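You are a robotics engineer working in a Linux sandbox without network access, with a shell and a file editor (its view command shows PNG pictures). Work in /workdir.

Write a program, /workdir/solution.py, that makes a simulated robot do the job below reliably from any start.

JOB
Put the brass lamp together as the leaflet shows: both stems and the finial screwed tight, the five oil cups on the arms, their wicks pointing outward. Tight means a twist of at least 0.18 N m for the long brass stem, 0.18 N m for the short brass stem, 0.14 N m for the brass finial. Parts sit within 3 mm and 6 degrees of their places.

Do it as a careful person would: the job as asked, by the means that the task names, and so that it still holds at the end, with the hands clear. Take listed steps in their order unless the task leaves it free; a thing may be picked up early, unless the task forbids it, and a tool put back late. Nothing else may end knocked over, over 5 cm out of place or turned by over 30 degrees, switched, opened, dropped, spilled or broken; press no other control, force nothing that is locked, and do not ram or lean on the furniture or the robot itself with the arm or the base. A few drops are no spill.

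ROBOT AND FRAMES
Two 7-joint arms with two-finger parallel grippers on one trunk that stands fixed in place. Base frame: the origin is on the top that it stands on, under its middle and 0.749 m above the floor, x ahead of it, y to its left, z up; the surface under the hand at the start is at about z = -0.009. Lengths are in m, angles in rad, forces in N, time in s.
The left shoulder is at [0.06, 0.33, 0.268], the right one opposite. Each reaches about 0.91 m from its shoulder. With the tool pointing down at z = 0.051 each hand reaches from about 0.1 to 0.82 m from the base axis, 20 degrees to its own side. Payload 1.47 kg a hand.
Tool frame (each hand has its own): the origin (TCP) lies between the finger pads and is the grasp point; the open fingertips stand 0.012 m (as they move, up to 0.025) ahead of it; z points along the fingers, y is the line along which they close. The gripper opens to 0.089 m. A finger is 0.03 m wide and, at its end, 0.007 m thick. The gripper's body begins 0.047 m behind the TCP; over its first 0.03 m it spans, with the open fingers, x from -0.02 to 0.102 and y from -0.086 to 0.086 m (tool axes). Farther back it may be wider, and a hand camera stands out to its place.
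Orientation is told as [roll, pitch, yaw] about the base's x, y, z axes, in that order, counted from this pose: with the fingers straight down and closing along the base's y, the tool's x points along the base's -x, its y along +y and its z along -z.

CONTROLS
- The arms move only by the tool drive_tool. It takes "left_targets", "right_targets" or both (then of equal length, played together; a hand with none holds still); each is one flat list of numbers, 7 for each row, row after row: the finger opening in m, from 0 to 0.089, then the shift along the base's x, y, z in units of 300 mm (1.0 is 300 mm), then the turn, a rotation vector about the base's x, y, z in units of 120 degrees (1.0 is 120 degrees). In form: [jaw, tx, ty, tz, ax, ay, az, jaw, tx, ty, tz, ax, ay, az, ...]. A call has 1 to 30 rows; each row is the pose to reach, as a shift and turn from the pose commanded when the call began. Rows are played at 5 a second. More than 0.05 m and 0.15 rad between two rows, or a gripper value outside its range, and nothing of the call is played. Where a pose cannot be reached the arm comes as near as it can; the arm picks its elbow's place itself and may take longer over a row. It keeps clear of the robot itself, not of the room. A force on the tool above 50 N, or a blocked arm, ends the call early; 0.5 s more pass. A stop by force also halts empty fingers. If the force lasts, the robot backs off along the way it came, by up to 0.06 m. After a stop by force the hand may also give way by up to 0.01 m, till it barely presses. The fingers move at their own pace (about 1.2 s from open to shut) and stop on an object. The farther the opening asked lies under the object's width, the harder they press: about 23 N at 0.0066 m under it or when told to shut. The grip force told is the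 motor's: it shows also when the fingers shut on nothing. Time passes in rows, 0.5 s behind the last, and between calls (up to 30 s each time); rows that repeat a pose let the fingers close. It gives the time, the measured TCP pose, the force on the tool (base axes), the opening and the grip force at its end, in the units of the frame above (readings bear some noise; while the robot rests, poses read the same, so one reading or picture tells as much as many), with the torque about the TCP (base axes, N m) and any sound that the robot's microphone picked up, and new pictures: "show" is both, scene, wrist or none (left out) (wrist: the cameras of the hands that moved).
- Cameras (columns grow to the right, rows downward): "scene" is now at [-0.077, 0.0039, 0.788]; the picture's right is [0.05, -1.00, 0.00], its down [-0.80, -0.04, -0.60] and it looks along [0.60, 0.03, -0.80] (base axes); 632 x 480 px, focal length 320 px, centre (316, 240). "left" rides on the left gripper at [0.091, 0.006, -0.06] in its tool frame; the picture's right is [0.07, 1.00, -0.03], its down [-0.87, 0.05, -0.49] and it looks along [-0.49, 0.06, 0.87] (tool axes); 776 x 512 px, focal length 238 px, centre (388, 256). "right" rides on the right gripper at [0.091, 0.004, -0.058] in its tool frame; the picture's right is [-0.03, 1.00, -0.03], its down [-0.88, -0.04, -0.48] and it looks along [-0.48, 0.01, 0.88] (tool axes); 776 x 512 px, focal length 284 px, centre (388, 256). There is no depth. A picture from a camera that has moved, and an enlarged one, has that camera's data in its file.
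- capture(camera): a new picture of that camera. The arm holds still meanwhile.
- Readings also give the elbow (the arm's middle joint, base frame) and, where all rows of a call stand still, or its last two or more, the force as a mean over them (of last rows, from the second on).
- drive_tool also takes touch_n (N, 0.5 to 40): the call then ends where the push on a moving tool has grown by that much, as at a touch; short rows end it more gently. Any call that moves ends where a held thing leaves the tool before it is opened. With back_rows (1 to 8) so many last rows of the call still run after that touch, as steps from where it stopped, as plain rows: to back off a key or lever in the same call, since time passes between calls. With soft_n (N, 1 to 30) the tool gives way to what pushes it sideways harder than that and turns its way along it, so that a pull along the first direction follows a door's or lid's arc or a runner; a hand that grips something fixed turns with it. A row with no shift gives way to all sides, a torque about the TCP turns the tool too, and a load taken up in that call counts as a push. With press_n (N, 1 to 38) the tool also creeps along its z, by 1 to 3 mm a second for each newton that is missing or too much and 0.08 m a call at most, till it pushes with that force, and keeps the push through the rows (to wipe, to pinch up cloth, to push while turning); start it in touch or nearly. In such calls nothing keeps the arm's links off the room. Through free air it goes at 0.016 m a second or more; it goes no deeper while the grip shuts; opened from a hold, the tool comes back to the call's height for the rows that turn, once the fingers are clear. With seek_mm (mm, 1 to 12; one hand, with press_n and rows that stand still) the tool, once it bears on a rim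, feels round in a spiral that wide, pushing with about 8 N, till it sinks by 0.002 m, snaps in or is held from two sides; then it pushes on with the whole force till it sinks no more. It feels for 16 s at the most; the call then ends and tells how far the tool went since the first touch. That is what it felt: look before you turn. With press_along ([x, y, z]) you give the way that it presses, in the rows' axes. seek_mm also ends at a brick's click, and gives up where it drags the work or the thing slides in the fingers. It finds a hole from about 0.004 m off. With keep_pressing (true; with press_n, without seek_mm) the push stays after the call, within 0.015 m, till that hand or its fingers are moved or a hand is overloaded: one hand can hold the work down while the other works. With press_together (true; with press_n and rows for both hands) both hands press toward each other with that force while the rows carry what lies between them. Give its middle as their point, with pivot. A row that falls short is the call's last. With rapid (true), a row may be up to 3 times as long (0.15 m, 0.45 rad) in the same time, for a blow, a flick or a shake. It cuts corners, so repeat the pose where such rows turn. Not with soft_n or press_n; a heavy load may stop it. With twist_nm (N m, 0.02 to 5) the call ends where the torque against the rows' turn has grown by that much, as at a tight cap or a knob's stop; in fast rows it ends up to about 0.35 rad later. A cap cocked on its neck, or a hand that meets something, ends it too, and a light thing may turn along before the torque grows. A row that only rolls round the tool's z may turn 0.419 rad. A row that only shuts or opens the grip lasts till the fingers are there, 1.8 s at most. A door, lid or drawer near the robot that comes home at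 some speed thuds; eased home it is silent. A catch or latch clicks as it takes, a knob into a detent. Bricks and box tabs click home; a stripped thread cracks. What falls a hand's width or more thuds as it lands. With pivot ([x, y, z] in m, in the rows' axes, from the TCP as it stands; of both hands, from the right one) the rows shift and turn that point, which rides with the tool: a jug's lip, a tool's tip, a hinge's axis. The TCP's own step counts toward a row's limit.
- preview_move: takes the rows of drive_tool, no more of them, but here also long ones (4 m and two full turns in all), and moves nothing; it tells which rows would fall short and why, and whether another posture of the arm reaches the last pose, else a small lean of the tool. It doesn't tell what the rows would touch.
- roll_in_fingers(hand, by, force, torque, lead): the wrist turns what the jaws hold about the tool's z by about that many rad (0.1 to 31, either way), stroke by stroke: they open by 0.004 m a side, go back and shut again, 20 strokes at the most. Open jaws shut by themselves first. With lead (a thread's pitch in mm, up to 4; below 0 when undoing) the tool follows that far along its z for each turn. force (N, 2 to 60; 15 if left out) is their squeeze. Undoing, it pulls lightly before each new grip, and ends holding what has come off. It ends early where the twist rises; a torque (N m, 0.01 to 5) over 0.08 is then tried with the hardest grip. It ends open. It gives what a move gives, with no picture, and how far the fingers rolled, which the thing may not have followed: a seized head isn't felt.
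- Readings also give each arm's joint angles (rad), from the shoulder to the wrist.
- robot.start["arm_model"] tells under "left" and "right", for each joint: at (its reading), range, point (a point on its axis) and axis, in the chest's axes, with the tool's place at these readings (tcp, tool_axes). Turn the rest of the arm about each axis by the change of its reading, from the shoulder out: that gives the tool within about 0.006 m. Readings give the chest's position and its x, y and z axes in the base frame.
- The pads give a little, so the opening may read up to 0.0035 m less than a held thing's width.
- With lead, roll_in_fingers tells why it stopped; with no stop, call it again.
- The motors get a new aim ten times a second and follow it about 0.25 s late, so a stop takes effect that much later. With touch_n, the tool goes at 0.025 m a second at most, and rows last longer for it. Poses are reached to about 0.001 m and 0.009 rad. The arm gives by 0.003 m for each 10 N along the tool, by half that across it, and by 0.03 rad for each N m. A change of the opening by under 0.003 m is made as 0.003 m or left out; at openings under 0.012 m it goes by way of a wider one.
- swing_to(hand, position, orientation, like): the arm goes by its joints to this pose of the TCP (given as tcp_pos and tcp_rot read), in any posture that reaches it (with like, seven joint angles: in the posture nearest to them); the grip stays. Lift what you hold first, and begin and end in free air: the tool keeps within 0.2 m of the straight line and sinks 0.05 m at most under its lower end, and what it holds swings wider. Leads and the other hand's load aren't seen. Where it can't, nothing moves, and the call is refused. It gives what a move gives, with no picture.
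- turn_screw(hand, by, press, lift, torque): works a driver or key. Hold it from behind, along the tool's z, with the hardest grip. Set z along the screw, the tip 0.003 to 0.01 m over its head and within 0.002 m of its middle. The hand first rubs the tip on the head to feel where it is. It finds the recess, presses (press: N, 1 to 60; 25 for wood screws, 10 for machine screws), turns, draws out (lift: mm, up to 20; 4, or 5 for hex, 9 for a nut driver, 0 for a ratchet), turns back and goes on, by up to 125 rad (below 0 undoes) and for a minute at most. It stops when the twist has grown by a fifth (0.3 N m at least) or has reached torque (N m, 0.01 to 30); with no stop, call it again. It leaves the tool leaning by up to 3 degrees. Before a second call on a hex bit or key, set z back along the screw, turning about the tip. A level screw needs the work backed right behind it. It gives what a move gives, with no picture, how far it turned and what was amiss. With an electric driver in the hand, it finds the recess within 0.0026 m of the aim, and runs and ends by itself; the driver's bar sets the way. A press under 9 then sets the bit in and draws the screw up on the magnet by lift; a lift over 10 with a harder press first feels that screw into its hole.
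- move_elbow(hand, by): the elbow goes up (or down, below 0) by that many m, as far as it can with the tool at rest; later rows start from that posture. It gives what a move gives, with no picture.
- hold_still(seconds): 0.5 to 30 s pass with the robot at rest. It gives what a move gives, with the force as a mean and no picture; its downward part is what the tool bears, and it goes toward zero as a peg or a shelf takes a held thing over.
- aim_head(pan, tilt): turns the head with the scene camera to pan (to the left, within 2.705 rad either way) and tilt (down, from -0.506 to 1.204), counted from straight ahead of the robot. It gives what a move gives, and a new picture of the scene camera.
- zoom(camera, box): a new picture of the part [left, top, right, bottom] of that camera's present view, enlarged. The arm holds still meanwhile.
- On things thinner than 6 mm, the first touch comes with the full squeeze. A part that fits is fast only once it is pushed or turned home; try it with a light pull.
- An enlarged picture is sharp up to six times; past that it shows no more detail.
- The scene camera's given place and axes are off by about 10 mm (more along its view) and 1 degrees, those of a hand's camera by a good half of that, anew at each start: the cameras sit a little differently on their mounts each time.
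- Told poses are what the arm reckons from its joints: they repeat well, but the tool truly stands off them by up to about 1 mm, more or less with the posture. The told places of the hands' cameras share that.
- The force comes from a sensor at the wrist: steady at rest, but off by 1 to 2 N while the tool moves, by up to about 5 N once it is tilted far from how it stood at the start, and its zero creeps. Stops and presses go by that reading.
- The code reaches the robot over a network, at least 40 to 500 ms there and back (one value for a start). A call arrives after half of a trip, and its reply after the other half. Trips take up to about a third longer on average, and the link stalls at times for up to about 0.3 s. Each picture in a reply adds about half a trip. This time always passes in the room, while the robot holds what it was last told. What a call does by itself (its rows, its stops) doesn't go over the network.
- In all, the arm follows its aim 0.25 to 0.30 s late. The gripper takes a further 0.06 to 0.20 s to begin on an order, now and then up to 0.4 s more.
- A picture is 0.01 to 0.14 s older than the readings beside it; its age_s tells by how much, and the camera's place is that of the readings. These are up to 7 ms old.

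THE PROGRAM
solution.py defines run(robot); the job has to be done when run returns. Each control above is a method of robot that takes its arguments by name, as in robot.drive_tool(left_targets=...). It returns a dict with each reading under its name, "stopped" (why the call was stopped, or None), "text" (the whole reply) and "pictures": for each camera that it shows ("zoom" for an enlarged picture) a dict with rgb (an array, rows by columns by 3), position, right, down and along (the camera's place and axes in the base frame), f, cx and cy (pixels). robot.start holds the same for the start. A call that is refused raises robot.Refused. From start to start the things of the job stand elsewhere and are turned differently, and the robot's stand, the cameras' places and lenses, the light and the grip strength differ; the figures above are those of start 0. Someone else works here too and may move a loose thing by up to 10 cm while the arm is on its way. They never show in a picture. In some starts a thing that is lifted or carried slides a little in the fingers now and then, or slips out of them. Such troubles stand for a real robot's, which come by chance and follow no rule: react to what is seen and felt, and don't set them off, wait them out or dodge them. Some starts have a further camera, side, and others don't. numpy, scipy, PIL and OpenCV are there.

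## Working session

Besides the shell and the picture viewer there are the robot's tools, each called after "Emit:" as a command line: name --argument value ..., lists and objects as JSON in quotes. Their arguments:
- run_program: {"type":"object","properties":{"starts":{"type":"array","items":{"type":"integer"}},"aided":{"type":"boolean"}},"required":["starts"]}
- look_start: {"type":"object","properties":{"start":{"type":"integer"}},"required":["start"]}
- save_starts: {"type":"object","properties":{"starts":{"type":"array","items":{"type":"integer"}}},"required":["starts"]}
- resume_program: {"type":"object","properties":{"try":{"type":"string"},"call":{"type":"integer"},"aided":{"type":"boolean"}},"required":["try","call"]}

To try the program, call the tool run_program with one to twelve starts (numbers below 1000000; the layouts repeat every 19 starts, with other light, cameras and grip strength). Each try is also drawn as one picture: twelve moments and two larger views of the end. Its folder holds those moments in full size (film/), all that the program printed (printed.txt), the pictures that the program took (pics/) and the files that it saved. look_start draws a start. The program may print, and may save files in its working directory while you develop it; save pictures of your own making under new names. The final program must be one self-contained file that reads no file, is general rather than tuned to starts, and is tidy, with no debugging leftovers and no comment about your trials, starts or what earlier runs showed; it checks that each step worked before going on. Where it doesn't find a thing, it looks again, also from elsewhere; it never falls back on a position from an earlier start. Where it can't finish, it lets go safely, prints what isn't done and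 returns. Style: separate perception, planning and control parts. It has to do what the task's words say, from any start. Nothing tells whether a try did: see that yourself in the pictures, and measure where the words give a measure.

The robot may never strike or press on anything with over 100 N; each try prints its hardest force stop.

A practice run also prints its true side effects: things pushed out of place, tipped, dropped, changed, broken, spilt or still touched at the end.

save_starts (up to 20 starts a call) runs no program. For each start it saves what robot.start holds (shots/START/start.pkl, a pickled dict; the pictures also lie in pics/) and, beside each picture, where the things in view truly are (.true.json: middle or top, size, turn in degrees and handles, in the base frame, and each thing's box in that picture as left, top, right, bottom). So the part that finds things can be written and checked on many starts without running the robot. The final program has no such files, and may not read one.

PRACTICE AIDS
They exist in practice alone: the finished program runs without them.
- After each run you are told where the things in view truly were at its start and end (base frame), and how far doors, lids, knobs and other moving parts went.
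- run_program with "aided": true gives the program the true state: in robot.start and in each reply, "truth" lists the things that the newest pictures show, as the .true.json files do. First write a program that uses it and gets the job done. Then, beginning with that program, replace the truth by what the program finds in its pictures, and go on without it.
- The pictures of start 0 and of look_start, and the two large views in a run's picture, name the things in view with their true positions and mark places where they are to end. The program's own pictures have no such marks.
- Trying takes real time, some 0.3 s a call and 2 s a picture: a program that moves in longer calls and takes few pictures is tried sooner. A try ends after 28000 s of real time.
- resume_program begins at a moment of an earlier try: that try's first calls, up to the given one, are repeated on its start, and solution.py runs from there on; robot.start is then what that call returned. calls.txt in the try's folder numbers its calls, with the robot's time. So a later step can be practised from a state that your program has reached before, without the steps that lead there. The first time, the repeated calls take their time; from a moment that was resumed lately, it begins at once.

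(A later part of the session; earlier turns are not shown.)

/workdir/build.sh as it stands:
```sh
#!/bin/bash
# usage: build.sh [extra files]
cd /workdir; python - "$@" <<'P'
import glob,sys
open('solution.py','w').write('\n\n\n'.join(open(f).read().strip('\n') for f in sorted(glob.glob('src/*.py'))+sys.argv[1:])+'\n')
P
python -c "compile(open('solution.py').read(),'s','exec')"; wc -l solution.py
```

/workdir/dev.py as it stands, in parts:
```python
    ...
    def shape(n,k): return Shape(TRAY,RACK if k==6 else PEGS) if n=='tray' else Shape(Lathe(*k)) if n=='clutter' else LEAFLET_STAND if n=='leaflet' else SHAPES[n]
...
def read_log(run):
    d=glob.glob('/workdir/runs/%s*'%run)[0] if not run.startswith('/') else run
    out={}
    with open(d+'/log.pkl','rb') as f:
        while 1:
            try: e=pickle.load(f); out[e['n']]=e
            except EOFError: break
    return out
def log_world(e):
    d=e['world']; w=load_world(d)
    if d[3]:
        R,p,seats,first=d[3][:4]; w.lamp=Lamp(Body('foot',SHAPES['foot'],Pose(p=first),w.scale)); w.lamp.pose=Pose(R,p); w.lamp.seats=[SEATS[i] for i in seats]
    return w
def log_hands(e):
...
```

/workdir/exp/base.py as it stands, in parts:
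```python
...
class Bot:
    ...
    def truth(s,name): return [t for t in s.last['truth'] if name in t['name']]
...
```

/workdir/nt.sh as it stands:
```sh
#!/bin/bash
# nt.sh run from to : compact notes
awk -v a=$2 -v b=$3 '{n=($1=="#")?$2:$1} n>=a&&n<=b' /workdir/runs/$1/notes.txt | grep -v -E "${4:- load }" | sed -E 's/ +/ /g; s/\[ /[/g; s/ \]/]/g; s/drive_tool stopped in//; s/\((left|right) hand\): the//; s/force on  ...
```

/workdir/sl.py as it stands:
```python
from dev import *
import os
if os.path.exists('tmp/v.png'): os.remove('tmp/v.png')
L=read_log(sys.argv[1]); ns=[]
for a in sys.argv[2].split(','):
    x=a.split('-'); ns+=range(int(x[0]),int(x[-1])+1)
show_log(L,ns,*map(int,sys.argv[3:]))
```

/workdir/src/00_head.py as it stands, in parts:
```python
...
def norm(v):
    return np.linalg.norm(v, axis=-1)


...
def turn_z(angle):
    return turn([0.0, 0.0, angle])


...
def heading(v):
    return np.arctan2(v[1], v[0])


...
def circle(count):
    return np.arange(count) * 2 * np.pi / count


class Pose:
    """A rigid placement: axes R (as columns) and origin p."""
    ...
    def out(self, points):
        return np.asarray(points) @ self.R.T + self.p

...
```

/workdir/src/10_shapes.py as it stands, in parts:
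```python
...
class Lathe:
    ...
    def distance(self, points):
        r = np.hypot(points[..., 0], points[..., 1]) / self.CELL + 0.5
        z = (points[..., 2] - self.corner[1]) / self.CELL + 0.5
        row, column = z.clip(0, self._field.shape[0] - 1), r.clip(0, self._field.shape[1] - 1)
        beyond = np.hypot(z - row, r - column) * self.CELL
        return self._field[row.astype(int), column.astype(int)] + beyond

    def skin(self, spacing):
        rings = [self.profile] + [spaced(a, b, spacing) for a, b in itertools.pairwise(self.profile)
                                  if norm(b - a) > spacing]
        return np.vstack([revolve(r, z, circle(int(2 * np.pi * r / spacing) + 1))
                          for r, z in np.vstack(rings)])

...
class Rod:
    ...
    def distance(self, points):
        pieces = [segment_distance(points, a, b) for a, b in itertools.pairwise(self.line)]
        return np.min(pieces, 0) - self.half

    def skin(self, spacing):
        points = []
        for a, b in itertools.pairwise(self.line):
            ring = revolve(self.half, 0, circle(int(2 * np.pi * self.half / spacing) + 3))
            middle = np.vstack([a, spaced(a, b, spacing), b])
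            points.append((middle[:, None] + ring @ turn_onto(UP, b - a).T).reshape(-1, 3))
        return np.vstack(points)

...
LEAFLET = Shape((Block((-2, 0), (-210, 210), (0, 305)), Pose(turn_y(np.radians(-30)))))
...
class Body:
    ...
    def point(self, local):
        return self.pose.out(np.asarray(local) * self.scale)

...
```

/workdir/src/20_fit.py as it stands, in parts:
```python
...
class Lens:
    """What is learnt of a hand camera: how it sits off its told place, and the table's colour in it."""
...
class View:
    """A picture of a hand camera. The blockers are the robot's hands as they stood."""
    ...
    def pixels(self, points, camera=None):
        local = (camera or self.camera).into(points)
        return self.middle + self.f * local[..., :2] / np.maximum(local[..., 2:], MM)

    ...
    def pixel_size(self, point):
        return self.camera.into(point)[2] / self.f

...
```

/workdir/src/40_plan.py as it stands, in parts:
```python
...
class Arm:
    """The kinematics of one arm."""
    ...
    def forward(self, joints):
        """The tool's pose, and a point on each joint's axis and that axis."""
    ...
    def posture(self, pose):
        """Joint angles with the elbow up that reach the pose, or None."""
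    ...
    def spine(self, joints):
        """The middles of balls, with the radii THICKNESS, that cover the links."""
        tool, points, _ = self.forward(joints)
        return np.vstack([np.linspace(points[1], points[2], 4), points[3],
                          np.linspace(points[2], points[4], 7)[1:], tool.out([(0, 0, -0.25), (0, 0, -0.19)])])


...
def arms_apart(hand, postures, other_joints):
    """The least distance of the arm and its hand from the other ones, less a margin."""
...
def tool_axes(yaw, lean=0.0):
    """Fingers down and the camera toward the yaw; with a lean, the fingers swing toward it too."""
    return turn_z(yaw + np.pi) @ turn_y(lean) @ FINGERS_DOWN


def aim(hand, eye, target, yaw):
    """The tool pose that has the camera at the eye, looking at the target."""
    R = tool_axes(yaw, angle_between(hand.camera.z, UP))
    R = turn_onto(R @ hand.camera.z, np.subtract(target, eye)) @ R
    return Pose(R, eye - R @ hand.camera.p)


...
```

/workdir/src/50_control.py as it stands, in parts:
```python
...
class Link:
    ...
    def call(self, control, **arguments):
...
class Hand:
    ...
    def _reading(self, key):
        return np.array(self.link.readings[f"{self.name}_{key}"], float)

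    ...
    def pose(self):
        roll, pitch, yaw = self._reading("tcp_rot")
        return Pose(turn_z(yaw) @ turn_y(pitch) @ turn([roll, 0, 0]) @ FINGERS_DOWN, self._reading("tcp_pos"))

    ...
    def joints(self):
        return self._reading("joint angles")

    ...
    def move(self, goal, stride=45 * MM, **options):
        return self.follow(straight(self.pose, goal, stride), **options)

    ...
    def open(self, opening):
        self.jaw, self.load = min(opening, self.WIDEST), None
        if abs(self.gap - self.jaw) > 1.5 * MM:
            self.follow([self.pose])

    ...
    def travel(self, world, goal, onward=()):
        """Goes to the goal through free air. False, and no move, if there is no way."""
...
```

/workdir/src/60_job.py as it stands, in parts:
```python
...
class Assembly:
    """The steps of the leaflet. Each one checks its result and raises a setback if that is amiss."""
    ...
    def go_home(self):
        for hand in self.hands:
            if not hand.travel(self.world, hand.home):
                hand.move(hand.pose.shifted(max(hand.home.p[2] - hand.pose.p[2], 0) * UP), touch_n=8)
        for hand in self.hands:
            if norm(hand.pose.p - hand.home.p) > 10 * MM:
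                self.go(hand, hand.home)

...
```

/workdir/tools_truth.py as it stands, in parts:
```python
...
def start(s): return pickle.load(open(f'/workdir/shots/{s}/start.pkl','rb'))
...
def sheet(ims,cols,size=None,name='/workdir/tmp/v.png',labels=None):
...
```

```bash
cd /workdir && for s in 0 2 7; do echo == $s; ./nt.sh 020_start$s 0 999 ' load |joint|rolled|plan|look|down|grip|touch|twist$' | sed -E 's/ T\[[^>]*>/>/; s/ p\[[^]]*\]//' | cut -c1-140; done; ./nt.sh 020_start22 345 999; tail -22 runs/020_start22/calls.txt | tr '\n' ';'
```

```text
== 0
 29 63 survey lacking={}
 51 133 confirm <dish s0.67 t0.0> off=[-0.14 0.24 0.91] turn=[-0. 0.04 -0.23]
 # 75  row 11  touch
 81 189 confirm <long stem s0.70 t0.2> off=[-0.09 0.1 4.34] turn=[0.23 0.14 119.89]
 85 196 confirm <long stem s0.74 t0.4> off=[-0.11 -0.08 4.2] turn=[0.45 0.01 119.89]
 # 105  row 2  twist
 # 108  row 6  touch
 # 110  row 7  twist
 110 258 tight r F[-1.2 -0.9 0.3] g28.4/23 twist=[0.25 -0.37 -0.16] margin=1.8
 116 264 confirm <long stem s0.73 t0.2> off=[-0.09 -0.16 0.18] turn=[0.01 0.23 0.]
 137 302 confirm <collar s0.72 t0.0> off=[0.68 -0.06 -0.17] turn=[-0.02 0.03 -0.]
 # 152  row 10  touch
 158 339 confirm <short stem s0.76 t0.2> off=[0.18 0.18 4.12] turn=[-0.03 0.22 75.33]
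 163 361 confirm <short stem s0.69 t0.4> off=[0.25 -0.11 4.53] turn=[0.14 0.36 75.33]
 # 179  row 14  twist
 # 182  row 6  touch
 # 184  row 6  twist
 184 419 tight r F[-0.1 0.2 0.6] g25.6/23 twist=[-0.07 0.1 -0.1] margin=1.8
 190 425 confirm <short stem s0.67 t0.2> off=[0.09 0.05 -0.29] turn=[-0.03 0.2 -0.]
 214 471 confirm <wheel s0.67 t0.2> off=[0.03 0.37 0.38] turn=[0.16 0.17 -0.06]
 # 231  row 9  touch
 237 515 confirm <finial s0.75 t0.1> off=[-0.6 -0.39 6.6] turn=[0.08 0.08 75.09]
 242 535 confirm <finial s0.67 t0.4> off=[0.33 -0.36 6.88] turn=[-0.23 0.38 75.48]
 # 266  row 13  twist
 # 270  row 5  twist
 270 612 tight r F[-0.7 0.9 0.5] g24.8/23 twist=[0.06 0.05 -0.15] margin=1.4
 276 618 confirm <finial s0.63 t0.3> off=[0.53 -0.59 1.05] turn=[-0.33 0.08 1.38]
 301 667 confirm <cup s0.71 t0.5> off=[0.28 -0.05 -0.58] turn=[0.1 0.52 0.09]
 323 713 confirm <cup s0.65 t1.3> off=[0.09 -0.01 -1.21] turn=[-0.86 1.01 -0.05]
 346 762 confirm <cup s0.66 t0.3> off=[-0.27 0.28 -0.61] turn=[0.3 0.06 0.39]
 369 809 confirm <cup s0.69 t0.5> off=[-0.39 0.18 -0.65] turn=[0.46 0.21 0.27]
 393 868 confirm <cup s0.70 t0.1> off=[0.21 0.13 -0.52] turn=[0. 0.13 0.41]
 402 902 inspect <cup s0.56 t0.8> off=[1.89 0.12 -1.31] turn=[0.13 -0.78 0.02]
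 402 902 inspect <cup s0.59 t0.5> off=[-0.09 0.35 -1.] turn=[0.02 0.5 -0.11]
 402 902 inspect <cup s0.60 t0.7> off=[-0.13 0.1 -0.87] turn=[0.6 0.29 0.31]
 402 902 inspect <cup s0.58 t0.5> off=[0.24 -0.24 -1.44] turn=[-0.23 0.41 -0.35]
 402 902 inspect <cup s0.57 t0.7> off=[-0.25 -0.02 -0.41] turn=[0.06 0.72 1.41]
== 2
 29 54 survey lacking={}
 53 129 drawn r F[1.6 -1.7 -2.] g26.7/28 shift=[-36.96 15.31 0.]
 57 132 confirm <dish s0.63 t0.1> off=[-0.4 0.07 0.63] turn=[0.08 0.01 150.1]
 # 76  row 10  touch
 82 174 confirm <long stem s0.68 t0.2> off=[0.59 -0.34 4.09] turn=[0.18 0.17 105.17]
 88 188 confirm <long stem s0.67 t0.3> off=[-0.3 -0.11 4.07] turn=[-0.2 0.27 105.17]
 # 104  row 4  twist
 # 107  row 5  touch
 # 109  row 3  twist
 109 234 tight l F[-1.5 0.5 1.2] g29.3/28 twist=[-0.12 -0.01 -0.05] margin=1.8
 115 241 confirm <long stem s0.66 t0.3> off=[-0.33 -0.25 0.91] turn=[-0.25 -0.19 0.]
 141 284 confirm <collar s0.69 t0.2> off=[0.24 -0.1 -0.] turn=[-0.13 0.1 45.03]
 # 148  row 5  held thing left the tool
 149 304 SETBACK why=the short stem has slipped out
 179 357 survey lacking={}
 # 194  row 10  touch
 200 417 confirm <short stem s0.69 t0.2> off=[-0.96 0.01 3.85] turn=[-0.12 0.14 90.23]
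 208 436 confirm <short stem s0.67 t0.5> off=[-0.07 0.59 4.64] turn=[0.21 0.49 90.23]
 # 224  row 3  twist
 # 227  row 7  touch
 # 229  row 9  twist
 229 484 tight l F[-0.2 -0.3 1.] g26.7/28 twist=[-0.04 0.03 -0.14] margin=1.8
 235 489 confirm <short stem s0.66 t0.4> off=[-0.02 0.62 1.28] turn=[-0.09 0.39 -0.]
 267 544 confirm <wheel s0.67 t0.1> off=[-0.6 -0.13 0.48] turn=[0.09 0.05 -105.01]
 # 286  row 9  touch
 292 589 confirm <finial s0.68 t0.2> off=[0.32 -0.41 6.56] turn=[0.24 0.08 -149.78]
 297 598 confirm <finial s0.69 t0.3> off=[-0.9 -0.2 7.99] turn=[0.37 -0.05 -149.86]
 # 321  row 10  twist
 # 325  row 10  twist
 325 670 tight l F[1.5 0.1 0.2] g26.1/28 twist=[-0.03 0.08 -0.13] margin=1.4
 331 675 confirm <finial s0.63 t0.4> off=[-0.36 -0.13 1.48] turn=[0.16 -0.38 1.32]
 358 723 confirm <cup s0.70 t0.3> off=[-0.15 0. -0.71] turn=[-0.17 -0.22 3.84]
 # 377  row 9  touch
 390 775 confirm <cup s0.66 t1.2> off=[-0.1 0.47 -1.01] turn=[-0.62 -1.02 0.22]
 416 824 confirm <cup s0.70 t1.3> off=[-0. 0.59 -0.65] turn=[0.33 -1.3 -0.57]
 444 904 confirm <cup s0.64 t0.0> off=[-0.3 -0.25 -0.49] turn=[-0.02 0.02 0.59]
 472 943 confirm <cup s0.64 t0.3> off=[-0.37 -0.07 -0.48] turn=[0.28 0.15 -0.17]
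 479 970 inspect <cup s0.55 t0.6> off=[-0.56 0.07 -0.74] turn=[-0.21 0.56 4.08]
 479 970 inspect <cup s0.55 t0.3> off=[-0.03 0.62 -0.77] turn=[-0.26 -0.11 0.36]
 479 970 inspect <cup s0.54 t0.4> off=[0.06 0.27 -1.03] turn=[-0.2 0.4 -1.2]
 479 970 inspect <cup s0.55 t0.3> off=[-0.17 0.1 -0.66] turn=[0.27 0.19 0.24]
 479 970 inspect <cup s0.57 t0.2> off=[-0.35 -0.44 -0.62] turn=[-0.12 0.18 -0.72]
 504 1000 confirm <cup s0.70 t0.2> off=[0.46 0.16 -0.52] turn=[-0.11 -0.22 0.04]
 513 1030 inspect <cup s0.54 t0.5> off=[0.46 0.59 -1.12] turn=[-0.11 -0.49 0.33]
 513 1030 inspect <cup s0.54 t0.6> off=[0.15 0.06 -1.11] turn=[-0.44 0.38 -1.33]
 513 1030 inspect <cup s0.56 t0.3> off=[0.66 0.22 -1.18] turn=[0.3 -0.08 0.22]
 513 1030 inspect <cup s0.57 t0.4> off=[0.86 -0.79 -1.42] turn=[-0.32 0.2 -0.64]
 513 1030 inspect <cup s0.53 t0.4> off=[0.9 0.77 -1.41] turn=[0.3 0.22 0.4]
== 7
 27 52 survey lacking={}
 56 124 confirm <dish s0.68 t0.0> off=[0.36 0.37 0.65] turn=[0.01 0.02 164.67]
 # 130  row 2  touch
 136 190 confirm <long stem s0.75 t0.2> off=[-0.67 -0.46 4.2] turn=[0.14 -0.11 0.16]
 141 199 confirm <long stem s0.69 t0.1> off=[-0.3 -0.64 4.18] turn=[0.09 -0.01 0.16]
 # 157  row 8  twist
 # 160  row 6  touch
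 # 162  row 3  twist
 162 243 tight l F[-1. 0. 1.] g27.9/28 twist=[0.01 0.04 -0.19] margin=1.8
 168 249 confirm <long stem s0.65 t0.1> off=[-0.28 -0.53 0.48] turn=[0.06 -0.04 0.]
 191 294 confirm <collar s0.72 t0.0> off=[0.12 0.25 -0.1] turn=[0.03 0.02 -0.11]
 # 211  row 11  touch
 217 349 confirm <short stem s0.74 t0.3> off=[0.62 0.48 3.87] turn=[0.22 -0.22 45.02]
 223 358 confirm <short stem s0.71 t0.2> off=[-0.18 -0.5 4.19] turn=[0.14 -0.12 45.02]
 # 239  row 7  twist
 # 242  row 7  touch
 # 244  row 3  twist
 244 402 tight l F[0.9 1. 1.1] g25.6/28 twist=[0.07 0.01 -0.22] margin=1.8
 250 407 confirm <short stem s0.68 t0.4> off=[-0.16 -0.48 0.96] turn=[0.44 -0.06 -0.]
 272 438 confirm <wheel s0.71 t0.1> off=[0.11 0.02 0.26] turn=[0.08 -0.07 0.07]
 # 282 drive_tool the right upper arm leant on something, up to 6 N
 # 288  row 8  touch
 294 477 confirm <finial s0.71 t0.2> off=[-0.72 -0.13 7.92] turn=[0.19 -0.02 60.01]
 299 490 confirm <finial s0.74 t0.7> off=[0.04 0.15 7.72] turn=[0.59 -0.39 60.05]
 # 327  row 11  twist
 # 331  row 2  twist
 331 561 tight l F[0.2 0.7 -0.2] g25.2/28 twist=[-0.05 -0.06 -0.11] margin=1.4
 337 566 confirm <finial s0.70 t0.3> off=[0.07 0.36 1.18] turn=[0.25 0.11 0.46]
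 362 619 confirm <cup s0.70 t0.3> off=[-0.39 0.2 -0.67] turn=[-0. 0.3 -0.01]
 390 653 confirm <cup s0.65 t1.2> off=[-0.08 -0.42 -0.93] turn=[-0.68 0.98 0.13]
 411 682 confirm <cup s0.66 t0.4> off=[0.25 0.21 -0.69] turn=[0.25 -0.36 0.28]
 433 723 confirm <cup s0.68 t0.3> off=[-0.26 0.48 -0.65] turn=[0.32 0.11 -0.2]
 460 768 confirm <cup s0.70 t0.1> off=[-0.01 0.14 -0.76] turn=[0. -0.12 0.31]
 470 799 inspect <cup s0.57 t1.0> off=[0.16 0.19 -0.61] turn=[-0.12 -0.99 -0.06]
 470 799 inspect <cup s0.59 t0.6> off=[-0.76 -0.55 -0.42] turn=[0.11 0.6 0.28]
 470 799 inspect <cup s0.59 t0.7> off=[-0.02 0.38 -0.63] turn=[0.66 0.09 0.11]
 470 799 inspect <cup s0.60 t0.4> off=[-0.3 0.21 -0.92] turn=[-0.14 0.39 -0.57]
 470 799 inspect <cup s0.54 t1.0> off=[-1.05 -0.27 0.05] turn=[-0.38 0.91 1.21]
 347 633 joint l p[541.9 22.7 222.1] F[0.7 -0.3 0.] g29.3/28 <cup s0.63 t0.3 T[551 22 196] t0 y1> off=[-0.37 -0.6 14.22] turn=[-0.3 0.1 0.03]
 350 634 joint l p[542. 22.7 222.5] F[0.6 -0.2 0.] g29.3/28 <cup s0.63 t0.4 T[552 22 196] t0 y1> off=[-0.34 -0.61 14.47] turn=[-0.42 0.04 0.01]
 353 638 joint l p[542. 22.5 207.8] F[0.9 -0.3 -0.1] g29.3/28 <cup s0.63 t0.3 T[552 22 181] t0 y1> off=[-0.11 -0.42 -0.03] turn=[-0.34 0. 0.45]
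 357 642 confirm <cup s0.70 t0.2 T[552 22 181] t0 y1> off=[-0.05 -0.47 -0.73] turn=[-0.08 0.23 0.52]
 357 642 plan l p[526.2 23.3 250.4] F[0.7 -0.3 -0.3] g38.5/0 kind=cup(0, 9) place=[0. 0. 25.4]
 363 662 look l p[674.2 204.3 82.4] F[0.1 -0.1 0.5] g42.5/0 <cup s0.75 t0.2 T[675 200 12] t0 y-80> moved=[0.22 -0.7 -0.]
 364 666 down l p[674.5 204.3 37.1] F[0.4 0. -0.2] g42.5/0 short=-0.14
 365 667 grip l p[674.5 204.2 37.1] F[0.4 0.1 0.] g29.3/28 width=28.98
349 634.6 s zoom;350 634.8 s zoom;351 638.2 s drive_tool;352 638.3 s zoom;353 638.5 s zoom;354 640.1 s drive_tool;355 641.5 s drive_tool;356 641.6 s zoom;357 641.8 s zoom;358 644.3 s swing_to;359 651.3 s drive_tool;360 656.5 s drive_tool;361 657.9 s swing_to;362 662.3 s drive_tool;363 662.4 s zoom;364 665.7 s drive_tool;365 667.2 s drive_tool;366 668.8 s drive_tool;367 668.9 s zoom;368 669.1 s zoom;369 679.6 s capture;370 679.8 s capture;
```

```bash
cd /workdir && python sl.py 020_start22 350-370 4 400
```

```text
(no output)
```

View /workdir/tmp/v.png

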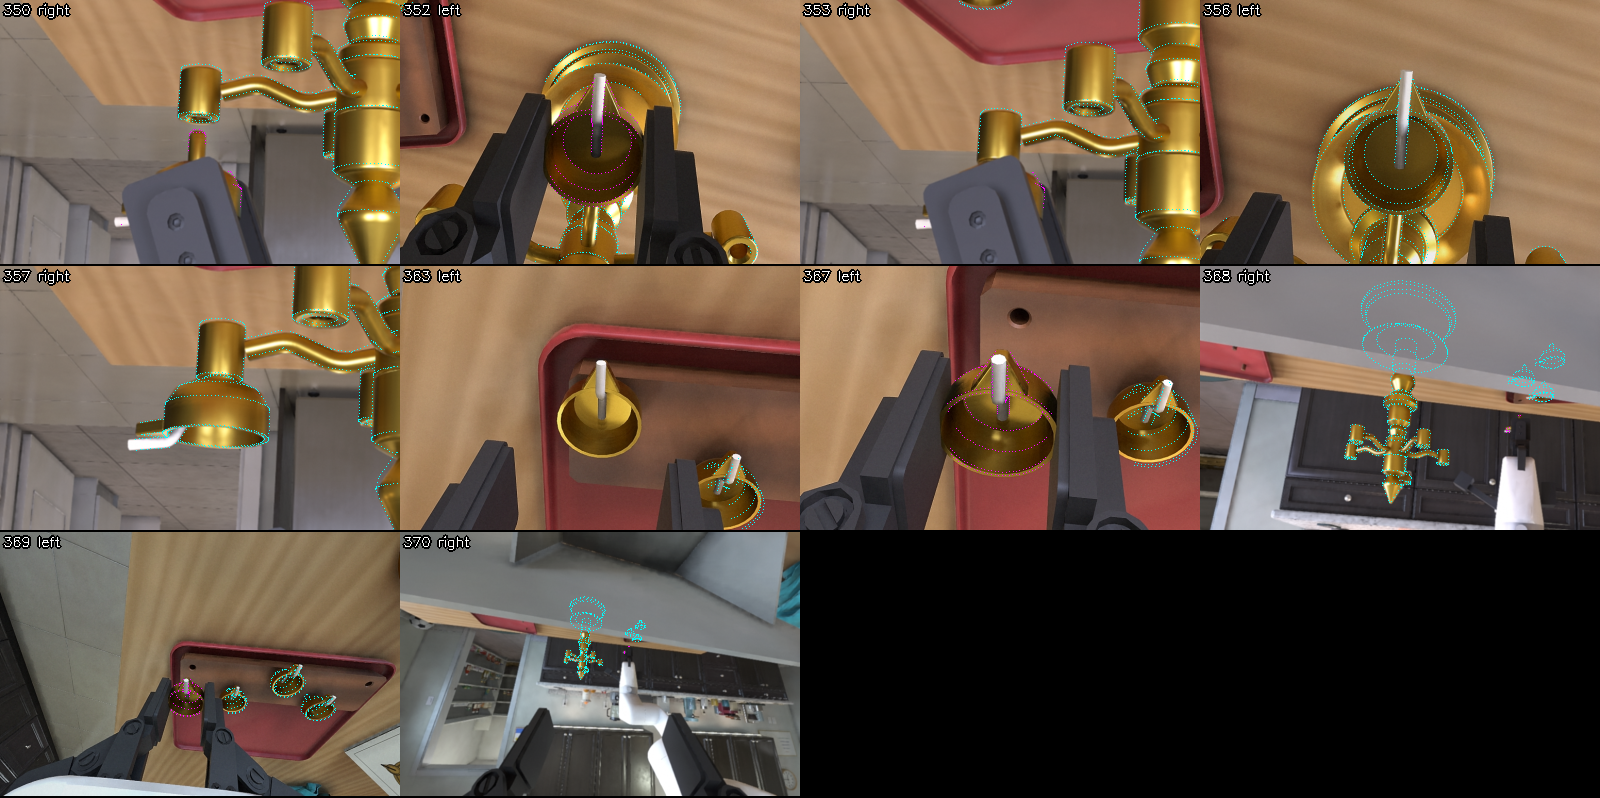

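```bash
cd /workdir && ./nt.sh 020_start7 56 131 ' load ' | sed -E 's/ g[0-9.]+\/[0-9]+//' | cut -c1-170; sed -n 272,284p runs/020_start7/calls.txt | tr '\n' ';'; cat > tmp/q5.py <<'E'
from dev import *
L=read_log('020_start7')
for n in L:
  if 270<n<286:
    e=L[n]; w=log_world(e); H=log_hands(e); h=H[1]
    S=h.arm.spine(h.joints); lf=[b for b in w.fixtures if b.name=='leaflet'][0]
    print(n,h.pose.p,h.joints.round(2),e['readings']['right_elbow'],((lf.distance(S)-Arm.THICKNESS)*1e3).round()[:6],arms_apart(h,[h.joints],H[0].joints))
print(lf.pose.p,heading(lf.pose.R[:,0]),S[:6])
E
python tmp/q5.py
```

```text
 56 124 confirm <dish s0.68 t0.0 T[584 40 41] t0 y110 e[0.3 -0.6 -0.1]> off=[0.36 0.37 0.65] turn=[0.01 0.02 164.67]
 56 124 plan l p[399.7 225.5 265.1] F[0.1 0.3 0.] kind=long stem(-60, 6) place=[0. 0. 27.]
 61 138 look l p[367.4 -78.6 61.9] F[0. 0.2 0.1] <long stem s0.72 t88.2 T[382 -83 7] t89 y-17 e[-0.4 0.3 -0.2]> moved=[0.1 0.11 -0.]
 62 141 down l p[388.2 -84.3 23.] F[-0.2 0.2 0.] short=0.47
 63 143 grip l p[388.2 -84.4 22.9] F[-0.2 -0.1 0.] width=28.54
 70 151 joint l p[569.1 38.2 114.5] F[-0.1 -0.1 -2.8] <long stem s0.78 t0.1 T[585 38 122] t0 y-180 e[0.3 0.3 -1.2]> off=[0.84 -1.26 27.61] turn=[-0.14 0.06 -0.]
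 73 153 joint l p[567.7 38.6 99.4] F[0.2 0. -2.8] <long stem s0.78 t0.1 T[584 39 106] t0 y-180 e[-0.1 -0.3 -0.3]> off=[0.29 -0.42 12.46] turn=[-0.15 -0.01 0.]
 76 156 joint l p[567.5 38.8 88.6] F[-0.7 0. -0.9] <long stem s0.75 t0.1 T[583 39 95] t0 y-180 e[0.7 -0.1 -0.1]> off=[-0.09 -0.18 1.7] turn=[0.07 0.07 -0.]
 80 158 joint l p[567.5 38.8 88.5] F[-1.8 0.4 3.8] <long stem s0.73 t0.1 T[583 39 95] t0 y-180 e[0.7 -0.1 -0.]> off=[-0.11 -0.15 1.71] turn=[0.09 0.03 -0.]
 84 160 joint l p[567.5 38.8 88.4] F[-3.6 1.6 7.2] <long stem s0.74 t0.1 T[583 39 95] t0 y-180 e[0.7 -0.2 -0.]> off=[-0.06 -0.17 1.71] turn=[0.07 -0.07 0.]
 88 163 joint l p[567.6 38.8 88.4] F[-5.5 2.6 10.5] <long stem s0.72 t0.2 T[583 39 95] t0 y-180 e[0.8 -0.1 0.]> off=[-0.03 -0.28 1.74] turn=[0.13 -0.09 -0.]
 92 165 joint l p[567.7 38.7 88.2] F[-7.4 3.7 13.8] <long stem s0.70 t0.1 T[583 39 95] t0 y-180 e[0.9 -0.1 0.]> off=[0.02 -0.24 1.75] turn=[0.1 -0.11 -0.]
 96 167 joint l p[568. 38.4 88.1] F[-7.9 4.1 16.3] <long stem s0.71 t0.1 T[584 38 95] t0 y-180 e[0.2 0.6 0.]> off=[-0.01 -0.28 1.7] turn=[0.12 -0.01 0.]
 100 170 joint l p[568.2 38. 88.1] F[-7.4 3.7 18.8] <long stem s0.70 t0.2 T[584 38 95] t0 y-180 e[0.6 0.2 0.]> off=[-0.01 -0.26 1.73] turn=[0.17 -0.03 -0.]
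 104 172 joint l p[568.6 37.9 87.8] F[-9.2 4.8 21.8] <long stem s0.70 t0.2 T[584 38 95] t0 y180 e[0.9 0.2 -0.]> off=[-0.03 -0.11 1.68] turn=[0.17 0.02 -0.]
 108 174 joint l p[568.8 37.6 87.1] F[-9. 5.4 23.3] <long stem s0.70 t0.1 T[585 38 95] t0 y180 e[-0.1 -0.2 0.]> off=[-0.04 -0.18 1.72] turn=[0.14 -0.01 -0.]
 112 176 joint l p[569.7 37.6 86.] F[-8.6 5. 23.5] <long stem s0.70 t0.3 T[585 38 95] t0 y180 e[0.2 -0.1 0.1]> off=[-0.05 -0.24 1.78] turn=[0.13 0.26 -0.]
 116 178 joint l p[570.1 37.5 84.6] F[-6.6 4.3 23.7] <long stem s0.71 t0.3 T[585 38 95] t0 y179 e[0.3 -0.2 0.1]> off=[-0.05 -0.18 1.77] turn=[0.26 0.14 -0.]
 120 181 joint l p[571.4 37.5 81.4] F[-4.8 2.4 22.1] <long stem s0.75 t0.3 T[585 38 95] t0 y179 e[0.5 -0.2 0.1]> off=[0. -0.18 1.79] turn=[0.28 0.06 -0.]
 124 183 joint l p[571.5 37.4 81.1] F[-5.4 3.6 24.5] <long stem s0.77 t0.3 T[585 38 95] t0 y179 e[0.5 -0.3 0.1]> off=[-0.01 -0.05 1.72] turn=[0.28 0.03 -0.]
 128 185 joint l p[571.7 37.4 79.4] F[-4.9 3.5 24.8] <long stem s0.76 t0.2 T[585 38 95] t0 y179 e[0.4 -0.3 0.1]> off=[0.02 -0.15 1.77] turn=[0.17 -0.03 -0.]
 # 130  row 2  touch
272 438.0 s zoom;273 450.3 s drive_tool;274 451.7 s drive_tool;275 456.4 s drive_tool;276 456.4 s zoom;277 459.7 s drive_tool;278 461.1 s drive_tool;279 462.7 s drive_tool;280 462.8 s zoom;281 463.0 s zoom;282 469.2 s drive_tool;283 469.9 s zoom;284 470.0 s zoom;271 [ 0.5944 -0.1989  0.3008] [-0.12  0.19  0.09  1.74  0.74  1.29  1.38] [0.167, -0.3381, 0.5459] [ 24.  67. 147. 237. 223. 240.] 0.09579971970313192
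272 [ 0.5944 -0.1989  0.3008] [-0.12  0.19  0.09  1.74  0.74  1.29  1.38] [0.167, -0.3381, 0.5459] [ 24.  67. 147. 237. 223. 240.] 0.09579971970313192
276 [ 0.6018 -0.0867  0.0675] [ 0.09  0.78  0.31  1.42  0.09  1.17 -0.25] [0.2999, -0.292, 0.441] [ 24.  26.  97. 186. 170. 206.] 0.21987365001826592
280 [ 0.5901 -0.0768  0.0631] [ 0.1   0.76  0.32  1.47  0.1   1.13 -0.23] [0.2949, -0.29, 0.446] [ 24.  27.  99. 188. 172. 204.] 0.20829184010376472
281 [ 0.5901 -0.0768  0.0631] [ 0.1   0.76  0.32  1.47  0.1   1.13 -0.23] [0.2949, -0.29, 0.446] [ 24.  27.  99. 188. 172. 204.] 0.20829184010376472
283 [0.5804 0.0172 0.2279] [-0.52  0.65  0.92  2.    1.64  0.9  -2.58] [0.257, -0.3941, 0.481] [ 24.  57. 134. 224. 207. 208.] 0.10504346697052984
284 [0.5804 0.0172 0.2279] [-0.52  0.65  0.92  2.    1.64  0.9  -2.58] [0.257, -0.3941, 0.481] [ 24.  57. 134. 224. 207. 208.] 0.10504346697052984
[ 0.2842 -0.0589 -0.0079] 0.03427888032837095 [[ 0.0599 -0.3301  0.2681]
 [ 0.1115 -0.3594  0.3457]
 [ 0.1631 -0.3887  0.4233]
 [ 0.2147 -0.4181  0.5009]
 [ 0.2574 -0.3944  0.4814]
 [ 0.2619 -0.3847  0.4667]]
```

```bash
cd /workdir && ls runs/020_start7/film; python - <<'E'
from dev import *
import json
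for n in range(19):
    T=truth(n) if 'truth' in globals() else None
    t=[t for t in T if 'leaflet' in t['name']]
    if t:
        t=t[0]; a=np.radians(t['yaw']-90); c=np.array(t['centre']); R=turn_z(a)
        cs=[c+R@[-0.06,s*.21,0] for s in (-1,1)]
        print(n,c[:2],t['yaw'],[(round(norm((p-[.06,s*.33,0])[:2]),3),int(np.degrees(heading(p-[.06,s*.33,0])))) for p,s in zip(cs,(-1,1))])
E
```

```text
00_0s.png
01_26s.png
02_52s.png
03_120s.png
04_159s.png
05_199s.png
06_263s.png
07_329s.png
08_409s.png
09_543s.png
10_675s.png
11_810s.png
0 [0.254 0.036] 89.0 [(np.float64(0.204), 50), (np.float64(0.161), -31)]
1 [0.265 0.018] 97.0 [(np.float64(0.216), 37), (np.float64(0.163), -42)]
2 [ 0.257 -0.022] 87.0 [(np.float64(0.162), 38), (np.float64(0.203), -43)]
3 [0.224 0.128] 78.0 [(np.float64(0.272), 76), (np.float64(0.15), 6)]
4 [ 0.196 -0.002] 91.0 [(np.float64(0.142), 55), (np.float64(0.143), -59)]
5 [0.244 0.079] 101.0 [(np.float64(0.253), 49), (np.float64(0.102), -33)]
6 [0.25 0.01] 91.0 [(np.float64(0.186), 43), (np.float64(0.168), -41)]
7 [ 0.192 -0.063] 92.0 [(np.float64(0.097), 34), (np.float64(0.196), -70)]
8 [0.218 0.023] 91.0 [(np.float64(0.175), 54), (np.float64(0.136), -46)]
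9 [0.245 0.055] 96.0 [(np.float64(0.225), 49), (np.float64(0.126), -35)]
10 [0.199 0.05 ] 84.0 [(np.float64(0.186), 72), (np.float64(0.12), -32)]
11 [0.214 0.014] 87.0 [(np.float64(0.161), 58), (np.float64(0.147), -44)]
12 [0.172 0.001] 86.0 [(np.float64(0.131), 73), (np.float64(0.133), -59)]
13 [ 0.253 -0.014] 94.0 [(np.float64(0.18), 34), (np.float64(0.182), -49)]
14 [0.26  0.074] 97.0 [(np.float64(0.251), 48), (np.float64(0.127), -25)]
15 [ 0.205 -0.007] 91.0 [(np.float64(0.143), 51), (np.float64(0.152), -57)]
16 [ 0.2  -0.04] 88.0 [(np.float64(0.11), 48), (np.float64(0.181), -61)]
17 [0.186 0.001] 93.0 [(np.float64(0.141), 56), (np.float64(0.134), -65)]
18 [ 0.229 -0.025] 96.0 [(np.float64(0.159), 34), (np.float64(0.176), -60)]
```

View /workdir/runs/020_start7/film.png

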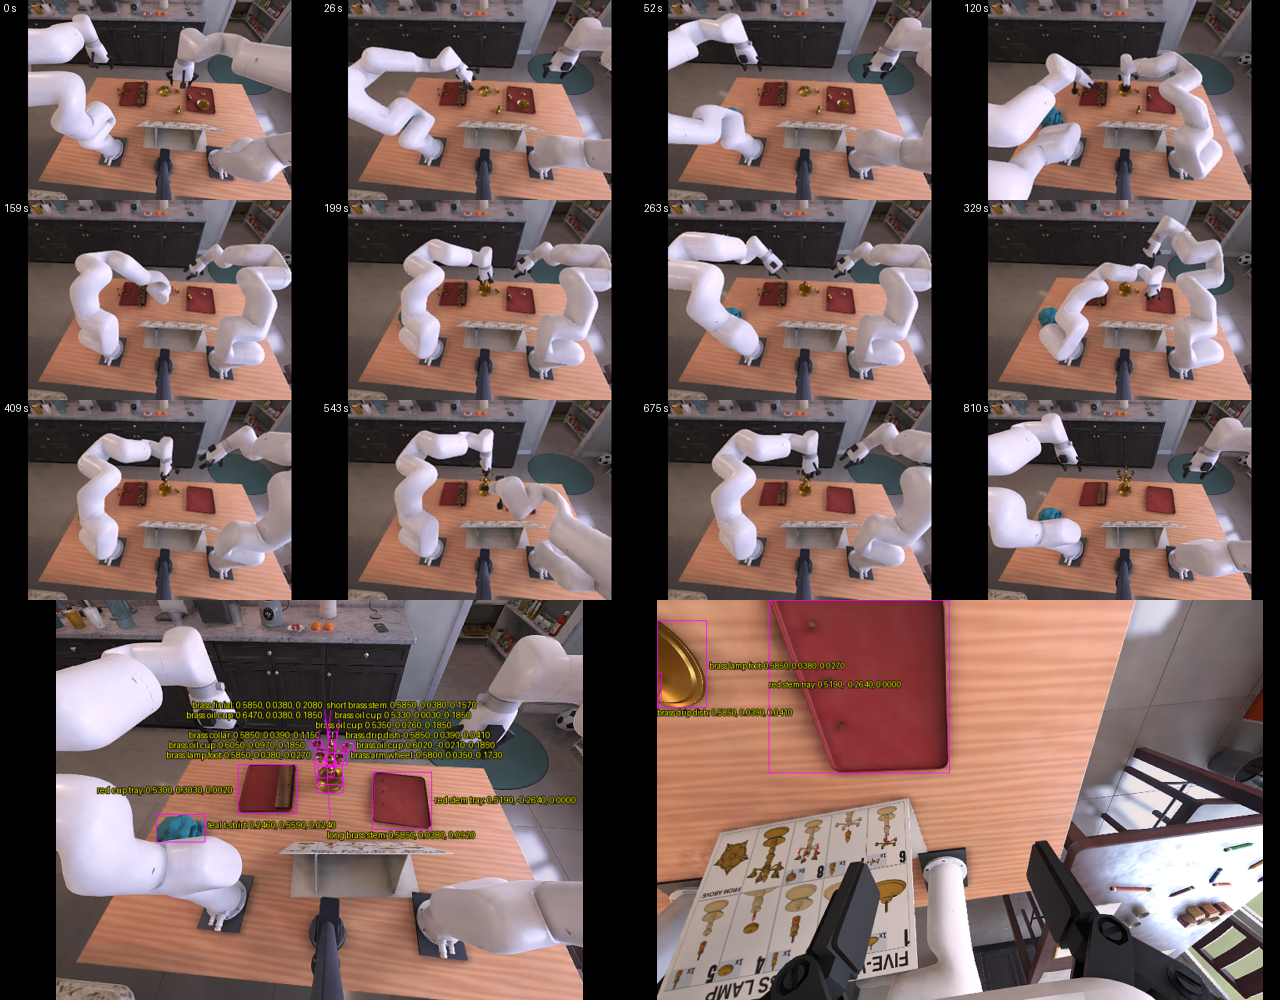

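```bash
cd /workdir && rm -f tmp/v.png; cat > tmp/q6.py <<'E'
from dev import *
L=read_log('020_start7'); S=start(7); pic=S['pictures']['scene']; ims=[]
for f,t in (('08_409s',409),('05_199s',199),('04_159s',159),('10_675s',675)):
    e=min(L.values(),key=lambda e:abs(e['readings']['time']-t)); H=log_hands(e); w=log_world(e)
    im=cv2.imread('runs/020_start7/film/%s.png'%f)[...,::-1].copy(); v=View(dict(pic),Lens(),[]); k=2*im.shape[1]/v.size[0]; im=cv2.resize(im,None,fx=2,fy=2)
    for h in H:
        tool,P,A=h.arm.forward(h.joints)
        balls=list(zip(h.arm.spine(h.joints),Arm.THICKNESS,[(0,255,255)]*13))+[(P[1]+.06*A[1],.06,(255,0,0)),(P[1]+.05*A[1]+.1*A[2],.06,(255,0,0))]
        for p,r,c in balls: cv2.circle(im,tuple((v.pixels(p)*k).astype(int).tolist()),int(abs(r/v.pixel_size(p)*k)),c,1)
    lf=[b for b in w.fixtures if b.name=='leaflet'][0]
    for p in lf.point(LEAFLET.skin(.03)): cv2.circle(im,tuple((v.pixels(p)*k).astype(int).tolist()),1,(0,255,0),-1)
    ims.append(im); print(A[1],e['readings']['time'])
sheet(ims,2,(800,608))
E
python tmp/q6.py
```

```text
[0.1028 0.9947 0.    ] 407.0
[0.019  0.9998 0.    ] 199.2
[-0.065   0.9979 -0.    ] 158.1
[0.2231 0.9748 0.    ] 675.4
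```

View /workdir/tmp/v.png

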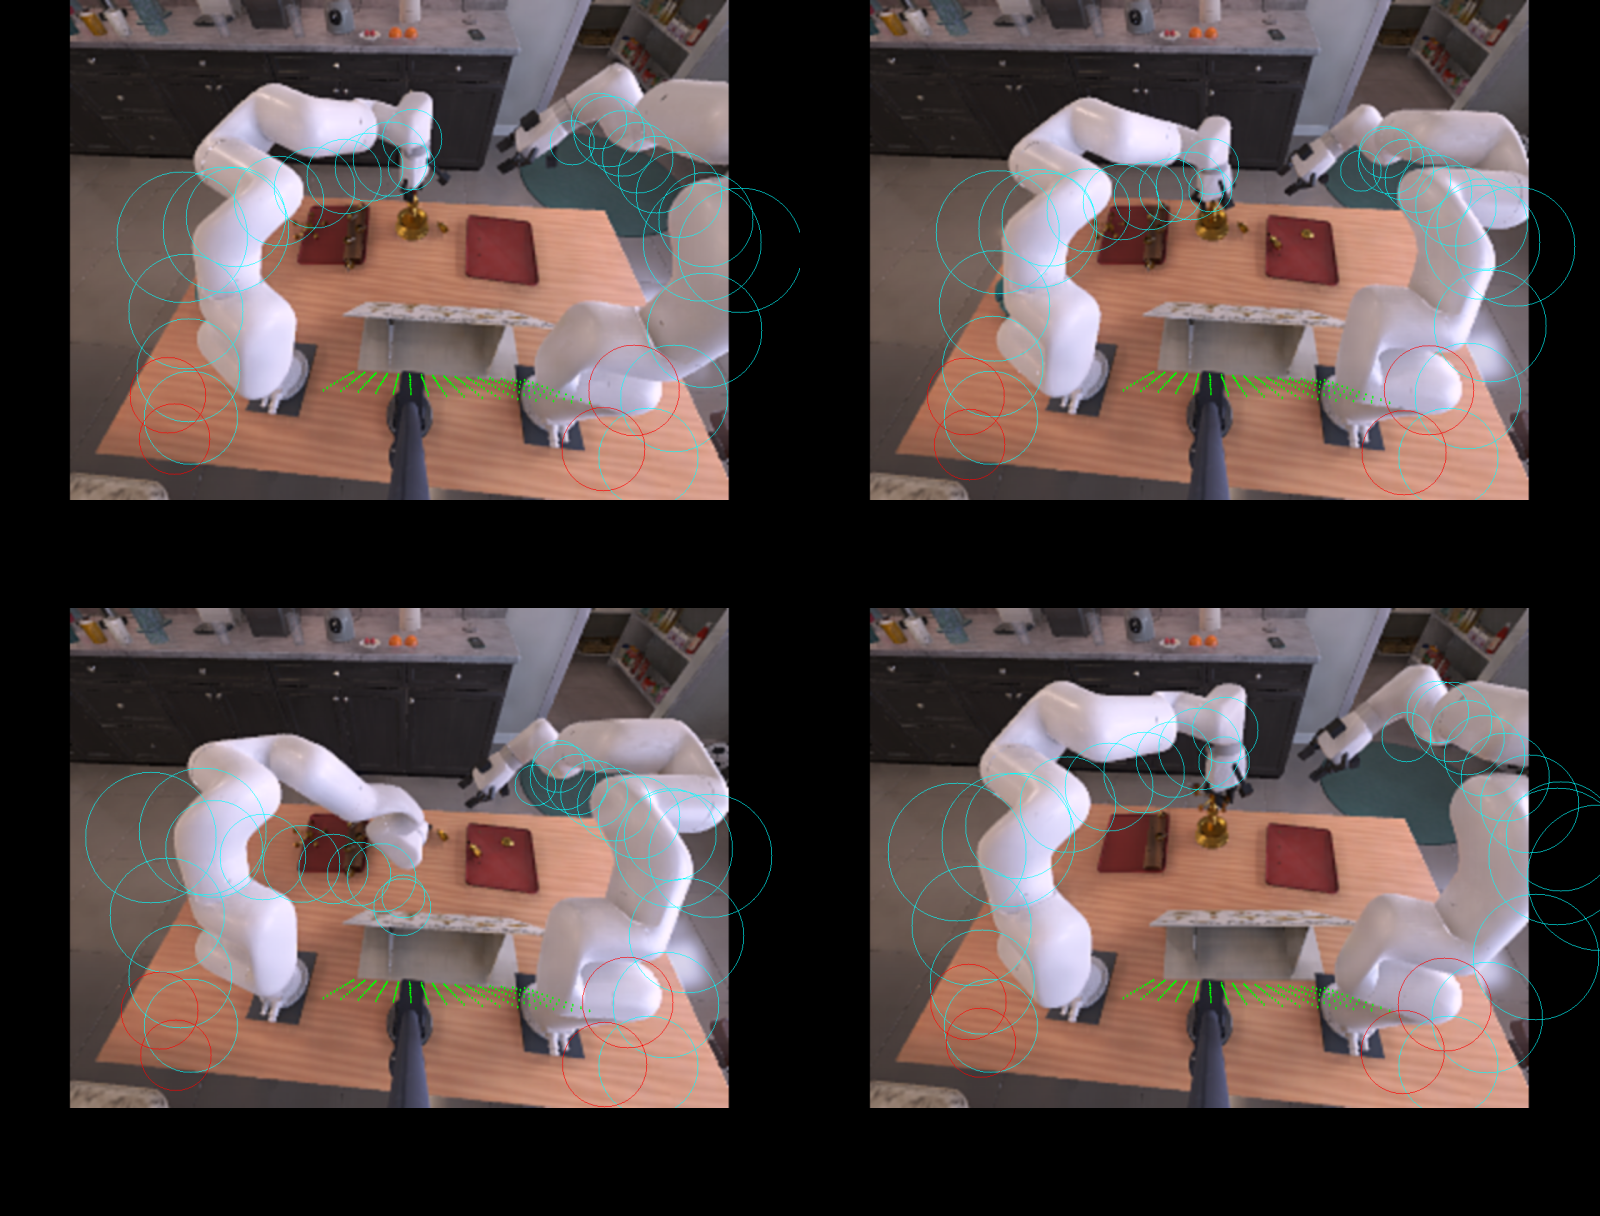

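```bash
cd /workdir && cat > exp/arms.py <<'E'
import pickle
def run(robot):
    job=Assembly(robot); out=[]; link=job.hands[0].link
    job.go_home()
    for h in job.hands:
        P=Pose(tool_axes(0),(0.55,0.33*h.side,0.25)); h.travel(job.world,P)
        link.call("swing_to", hand=h.name, position=h.pose.p.tolist(),orientation=h._reading("tcp_rot").tolist(), like=h.arm.posture(P).tolist())
    def keep(p): out.append((p,[h.joints for h in job.hands]))
    for pan,tilt in ((-1,.8),(1,.8)):
        keep(link.call('aim_head',pan=pan,tilt=tilt)['pictures']['scene'])
    for h in job.hands:
        s=h.side; P=h.pose
        for eye,tg,yaw in (((.45,.25*s,.45),(.3,-.33*s,.35),1.4*s),((.66,.05*s,.38),(.2,-.33*s,.3),.7*s)):
            if h.travel(job.world,aim(h,np.array(eye),tg,yaw)): keep(link.call('capture',camera=h.name)['pictures'][h.name])
        h.travel(job.world,P)
        link.call("swing_to", hand=h.name, position=h.pose.p.tolist(),orientation=h._reading("tcp_rot").tolist(), like=h.arm.posture(P).tolist())
        h.move(Pose(tool_axes(0,-.6),P.p)); keep(link.call('capture',camera=h.name)['pictures'][h.name]); h.move(P)
    pickle.dump((out,robot.start),open('arms.pkl','wb'))
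E
./build.sh exp/arms.py
```

```text
2160 solution.py
```

Emit:
run_program --starts '[7]' --aided true

```text
start 7: the program ran to its end; ended at 49 s after 22 calls; force stops 0; side effects: none; picture: runs/021_start7/film.png
truly, at the start (base frame, m): brass lamp foot middle [0.584, 0.039, 0.027], turned 93.0 degrees; brass drip dish middle [0.464, -0.284, 0.006], turned -54.0 degrees; brass collar middle [0.578, -0.292, 0.003], turned -6.0 degrees; brass arm wheel middle [0.541, 0.398, 0.006], turned 131.0 degrees; brass oil cup middle [0.642, 0.223, 0.014], turned -84.0 degrees; brass oil cup middle [0.588, 0.251, 0.014], turned -84.0 degrees; brass oil cup middle [0.54, 0.212, 0.014], turned -84.0 degrees; brass oil cup middle [0.485, 0.241, 0.014], turned -84.0 degrees; brass oil cup middle [0.404, 0.225, 0.006], turned 144.0 degrees; long brass stem middle [0.382, -0.083, 0.007], turned -17.0 degrees; short brass stem middle [0.535, -0.175, 0.009], turned 26.0 degrees; brass finial middle [0.592, -0.067, 0.004], turned 32.0 degrees; brass lamp leaflet middle [0.192, -0.063, 0.125], turned 92.0 degrees; red cup tray middle [0.531, 0.303, 0.002], turned 96.0 degrees; red stem tray middle [0.519, -0.264, 0.0], turned 87.0 degrees; teal t-shirt middle [0.246, 0.559, 0.024], its own corners (two of the hem, then the upper outer ends) [[0.239, 0.638, -0.006], [0.25, 0.567, -0.006], [0.149, 0.508, -0.006], [0.321, 0.616, -0.006]], the middle of its top edge [0.225, 0.475, -0.003], 20% lying open
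truly, at the end (base frame, m): brass lamp foot middle [0.584, 0.039, 0.027], turned 93.0 degrees; brass drip dish middle [0.464, -0.284, 0.006], turned -54.0 degrees; brass collar middle [0.578, -0.292, 0.003], turned -6.0 degrees; brass arm wheel middle [0.541, 0.398, 0.006], turned 131.0 degrees; brass oil cup middle [0.642, 0.223, 0.014], turned -84.0 degrees; brass oil cup middle [0.588, 0.251, 0.014], turned -84.0 degrees; brass oil cup middle [0.54, 0.212, 0.014], turned -84.0 degrees; brass oil cup middle [0.485, 0.241, 0.014], turned -84.0 degrees; brass oil cup middle [0.404, 0.225, 0.006], turned 144.0 degrees; long brass stem middle [0.382, -0.083, 0.007], turned -17.0 degrees; short brass stem middle [0.535, -0.175, 0.009], turned 26.0 degrees; brass finial middle [0.592, -0.067, 0.004], turned 32.0 degrees; red cup tray middle [0.531, 0.303, 0.002], turned 96.0 degrees; red stem tray middle [0.519, -0.264, 0.0], turned 87.0 degrees; teal t-shirt middle [0.246, 0.559, 0.024], its own corners (two of the hem, then the upper outer ends) [[0.239, 0.638, -0.006], [0.25, 0.567, -0.006], [0.149, 0.508, -0.006], [0.321, 0.616, -0.006]], the middle of its top edge [0.225, 0.475, -0.003], 20% lying open
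```

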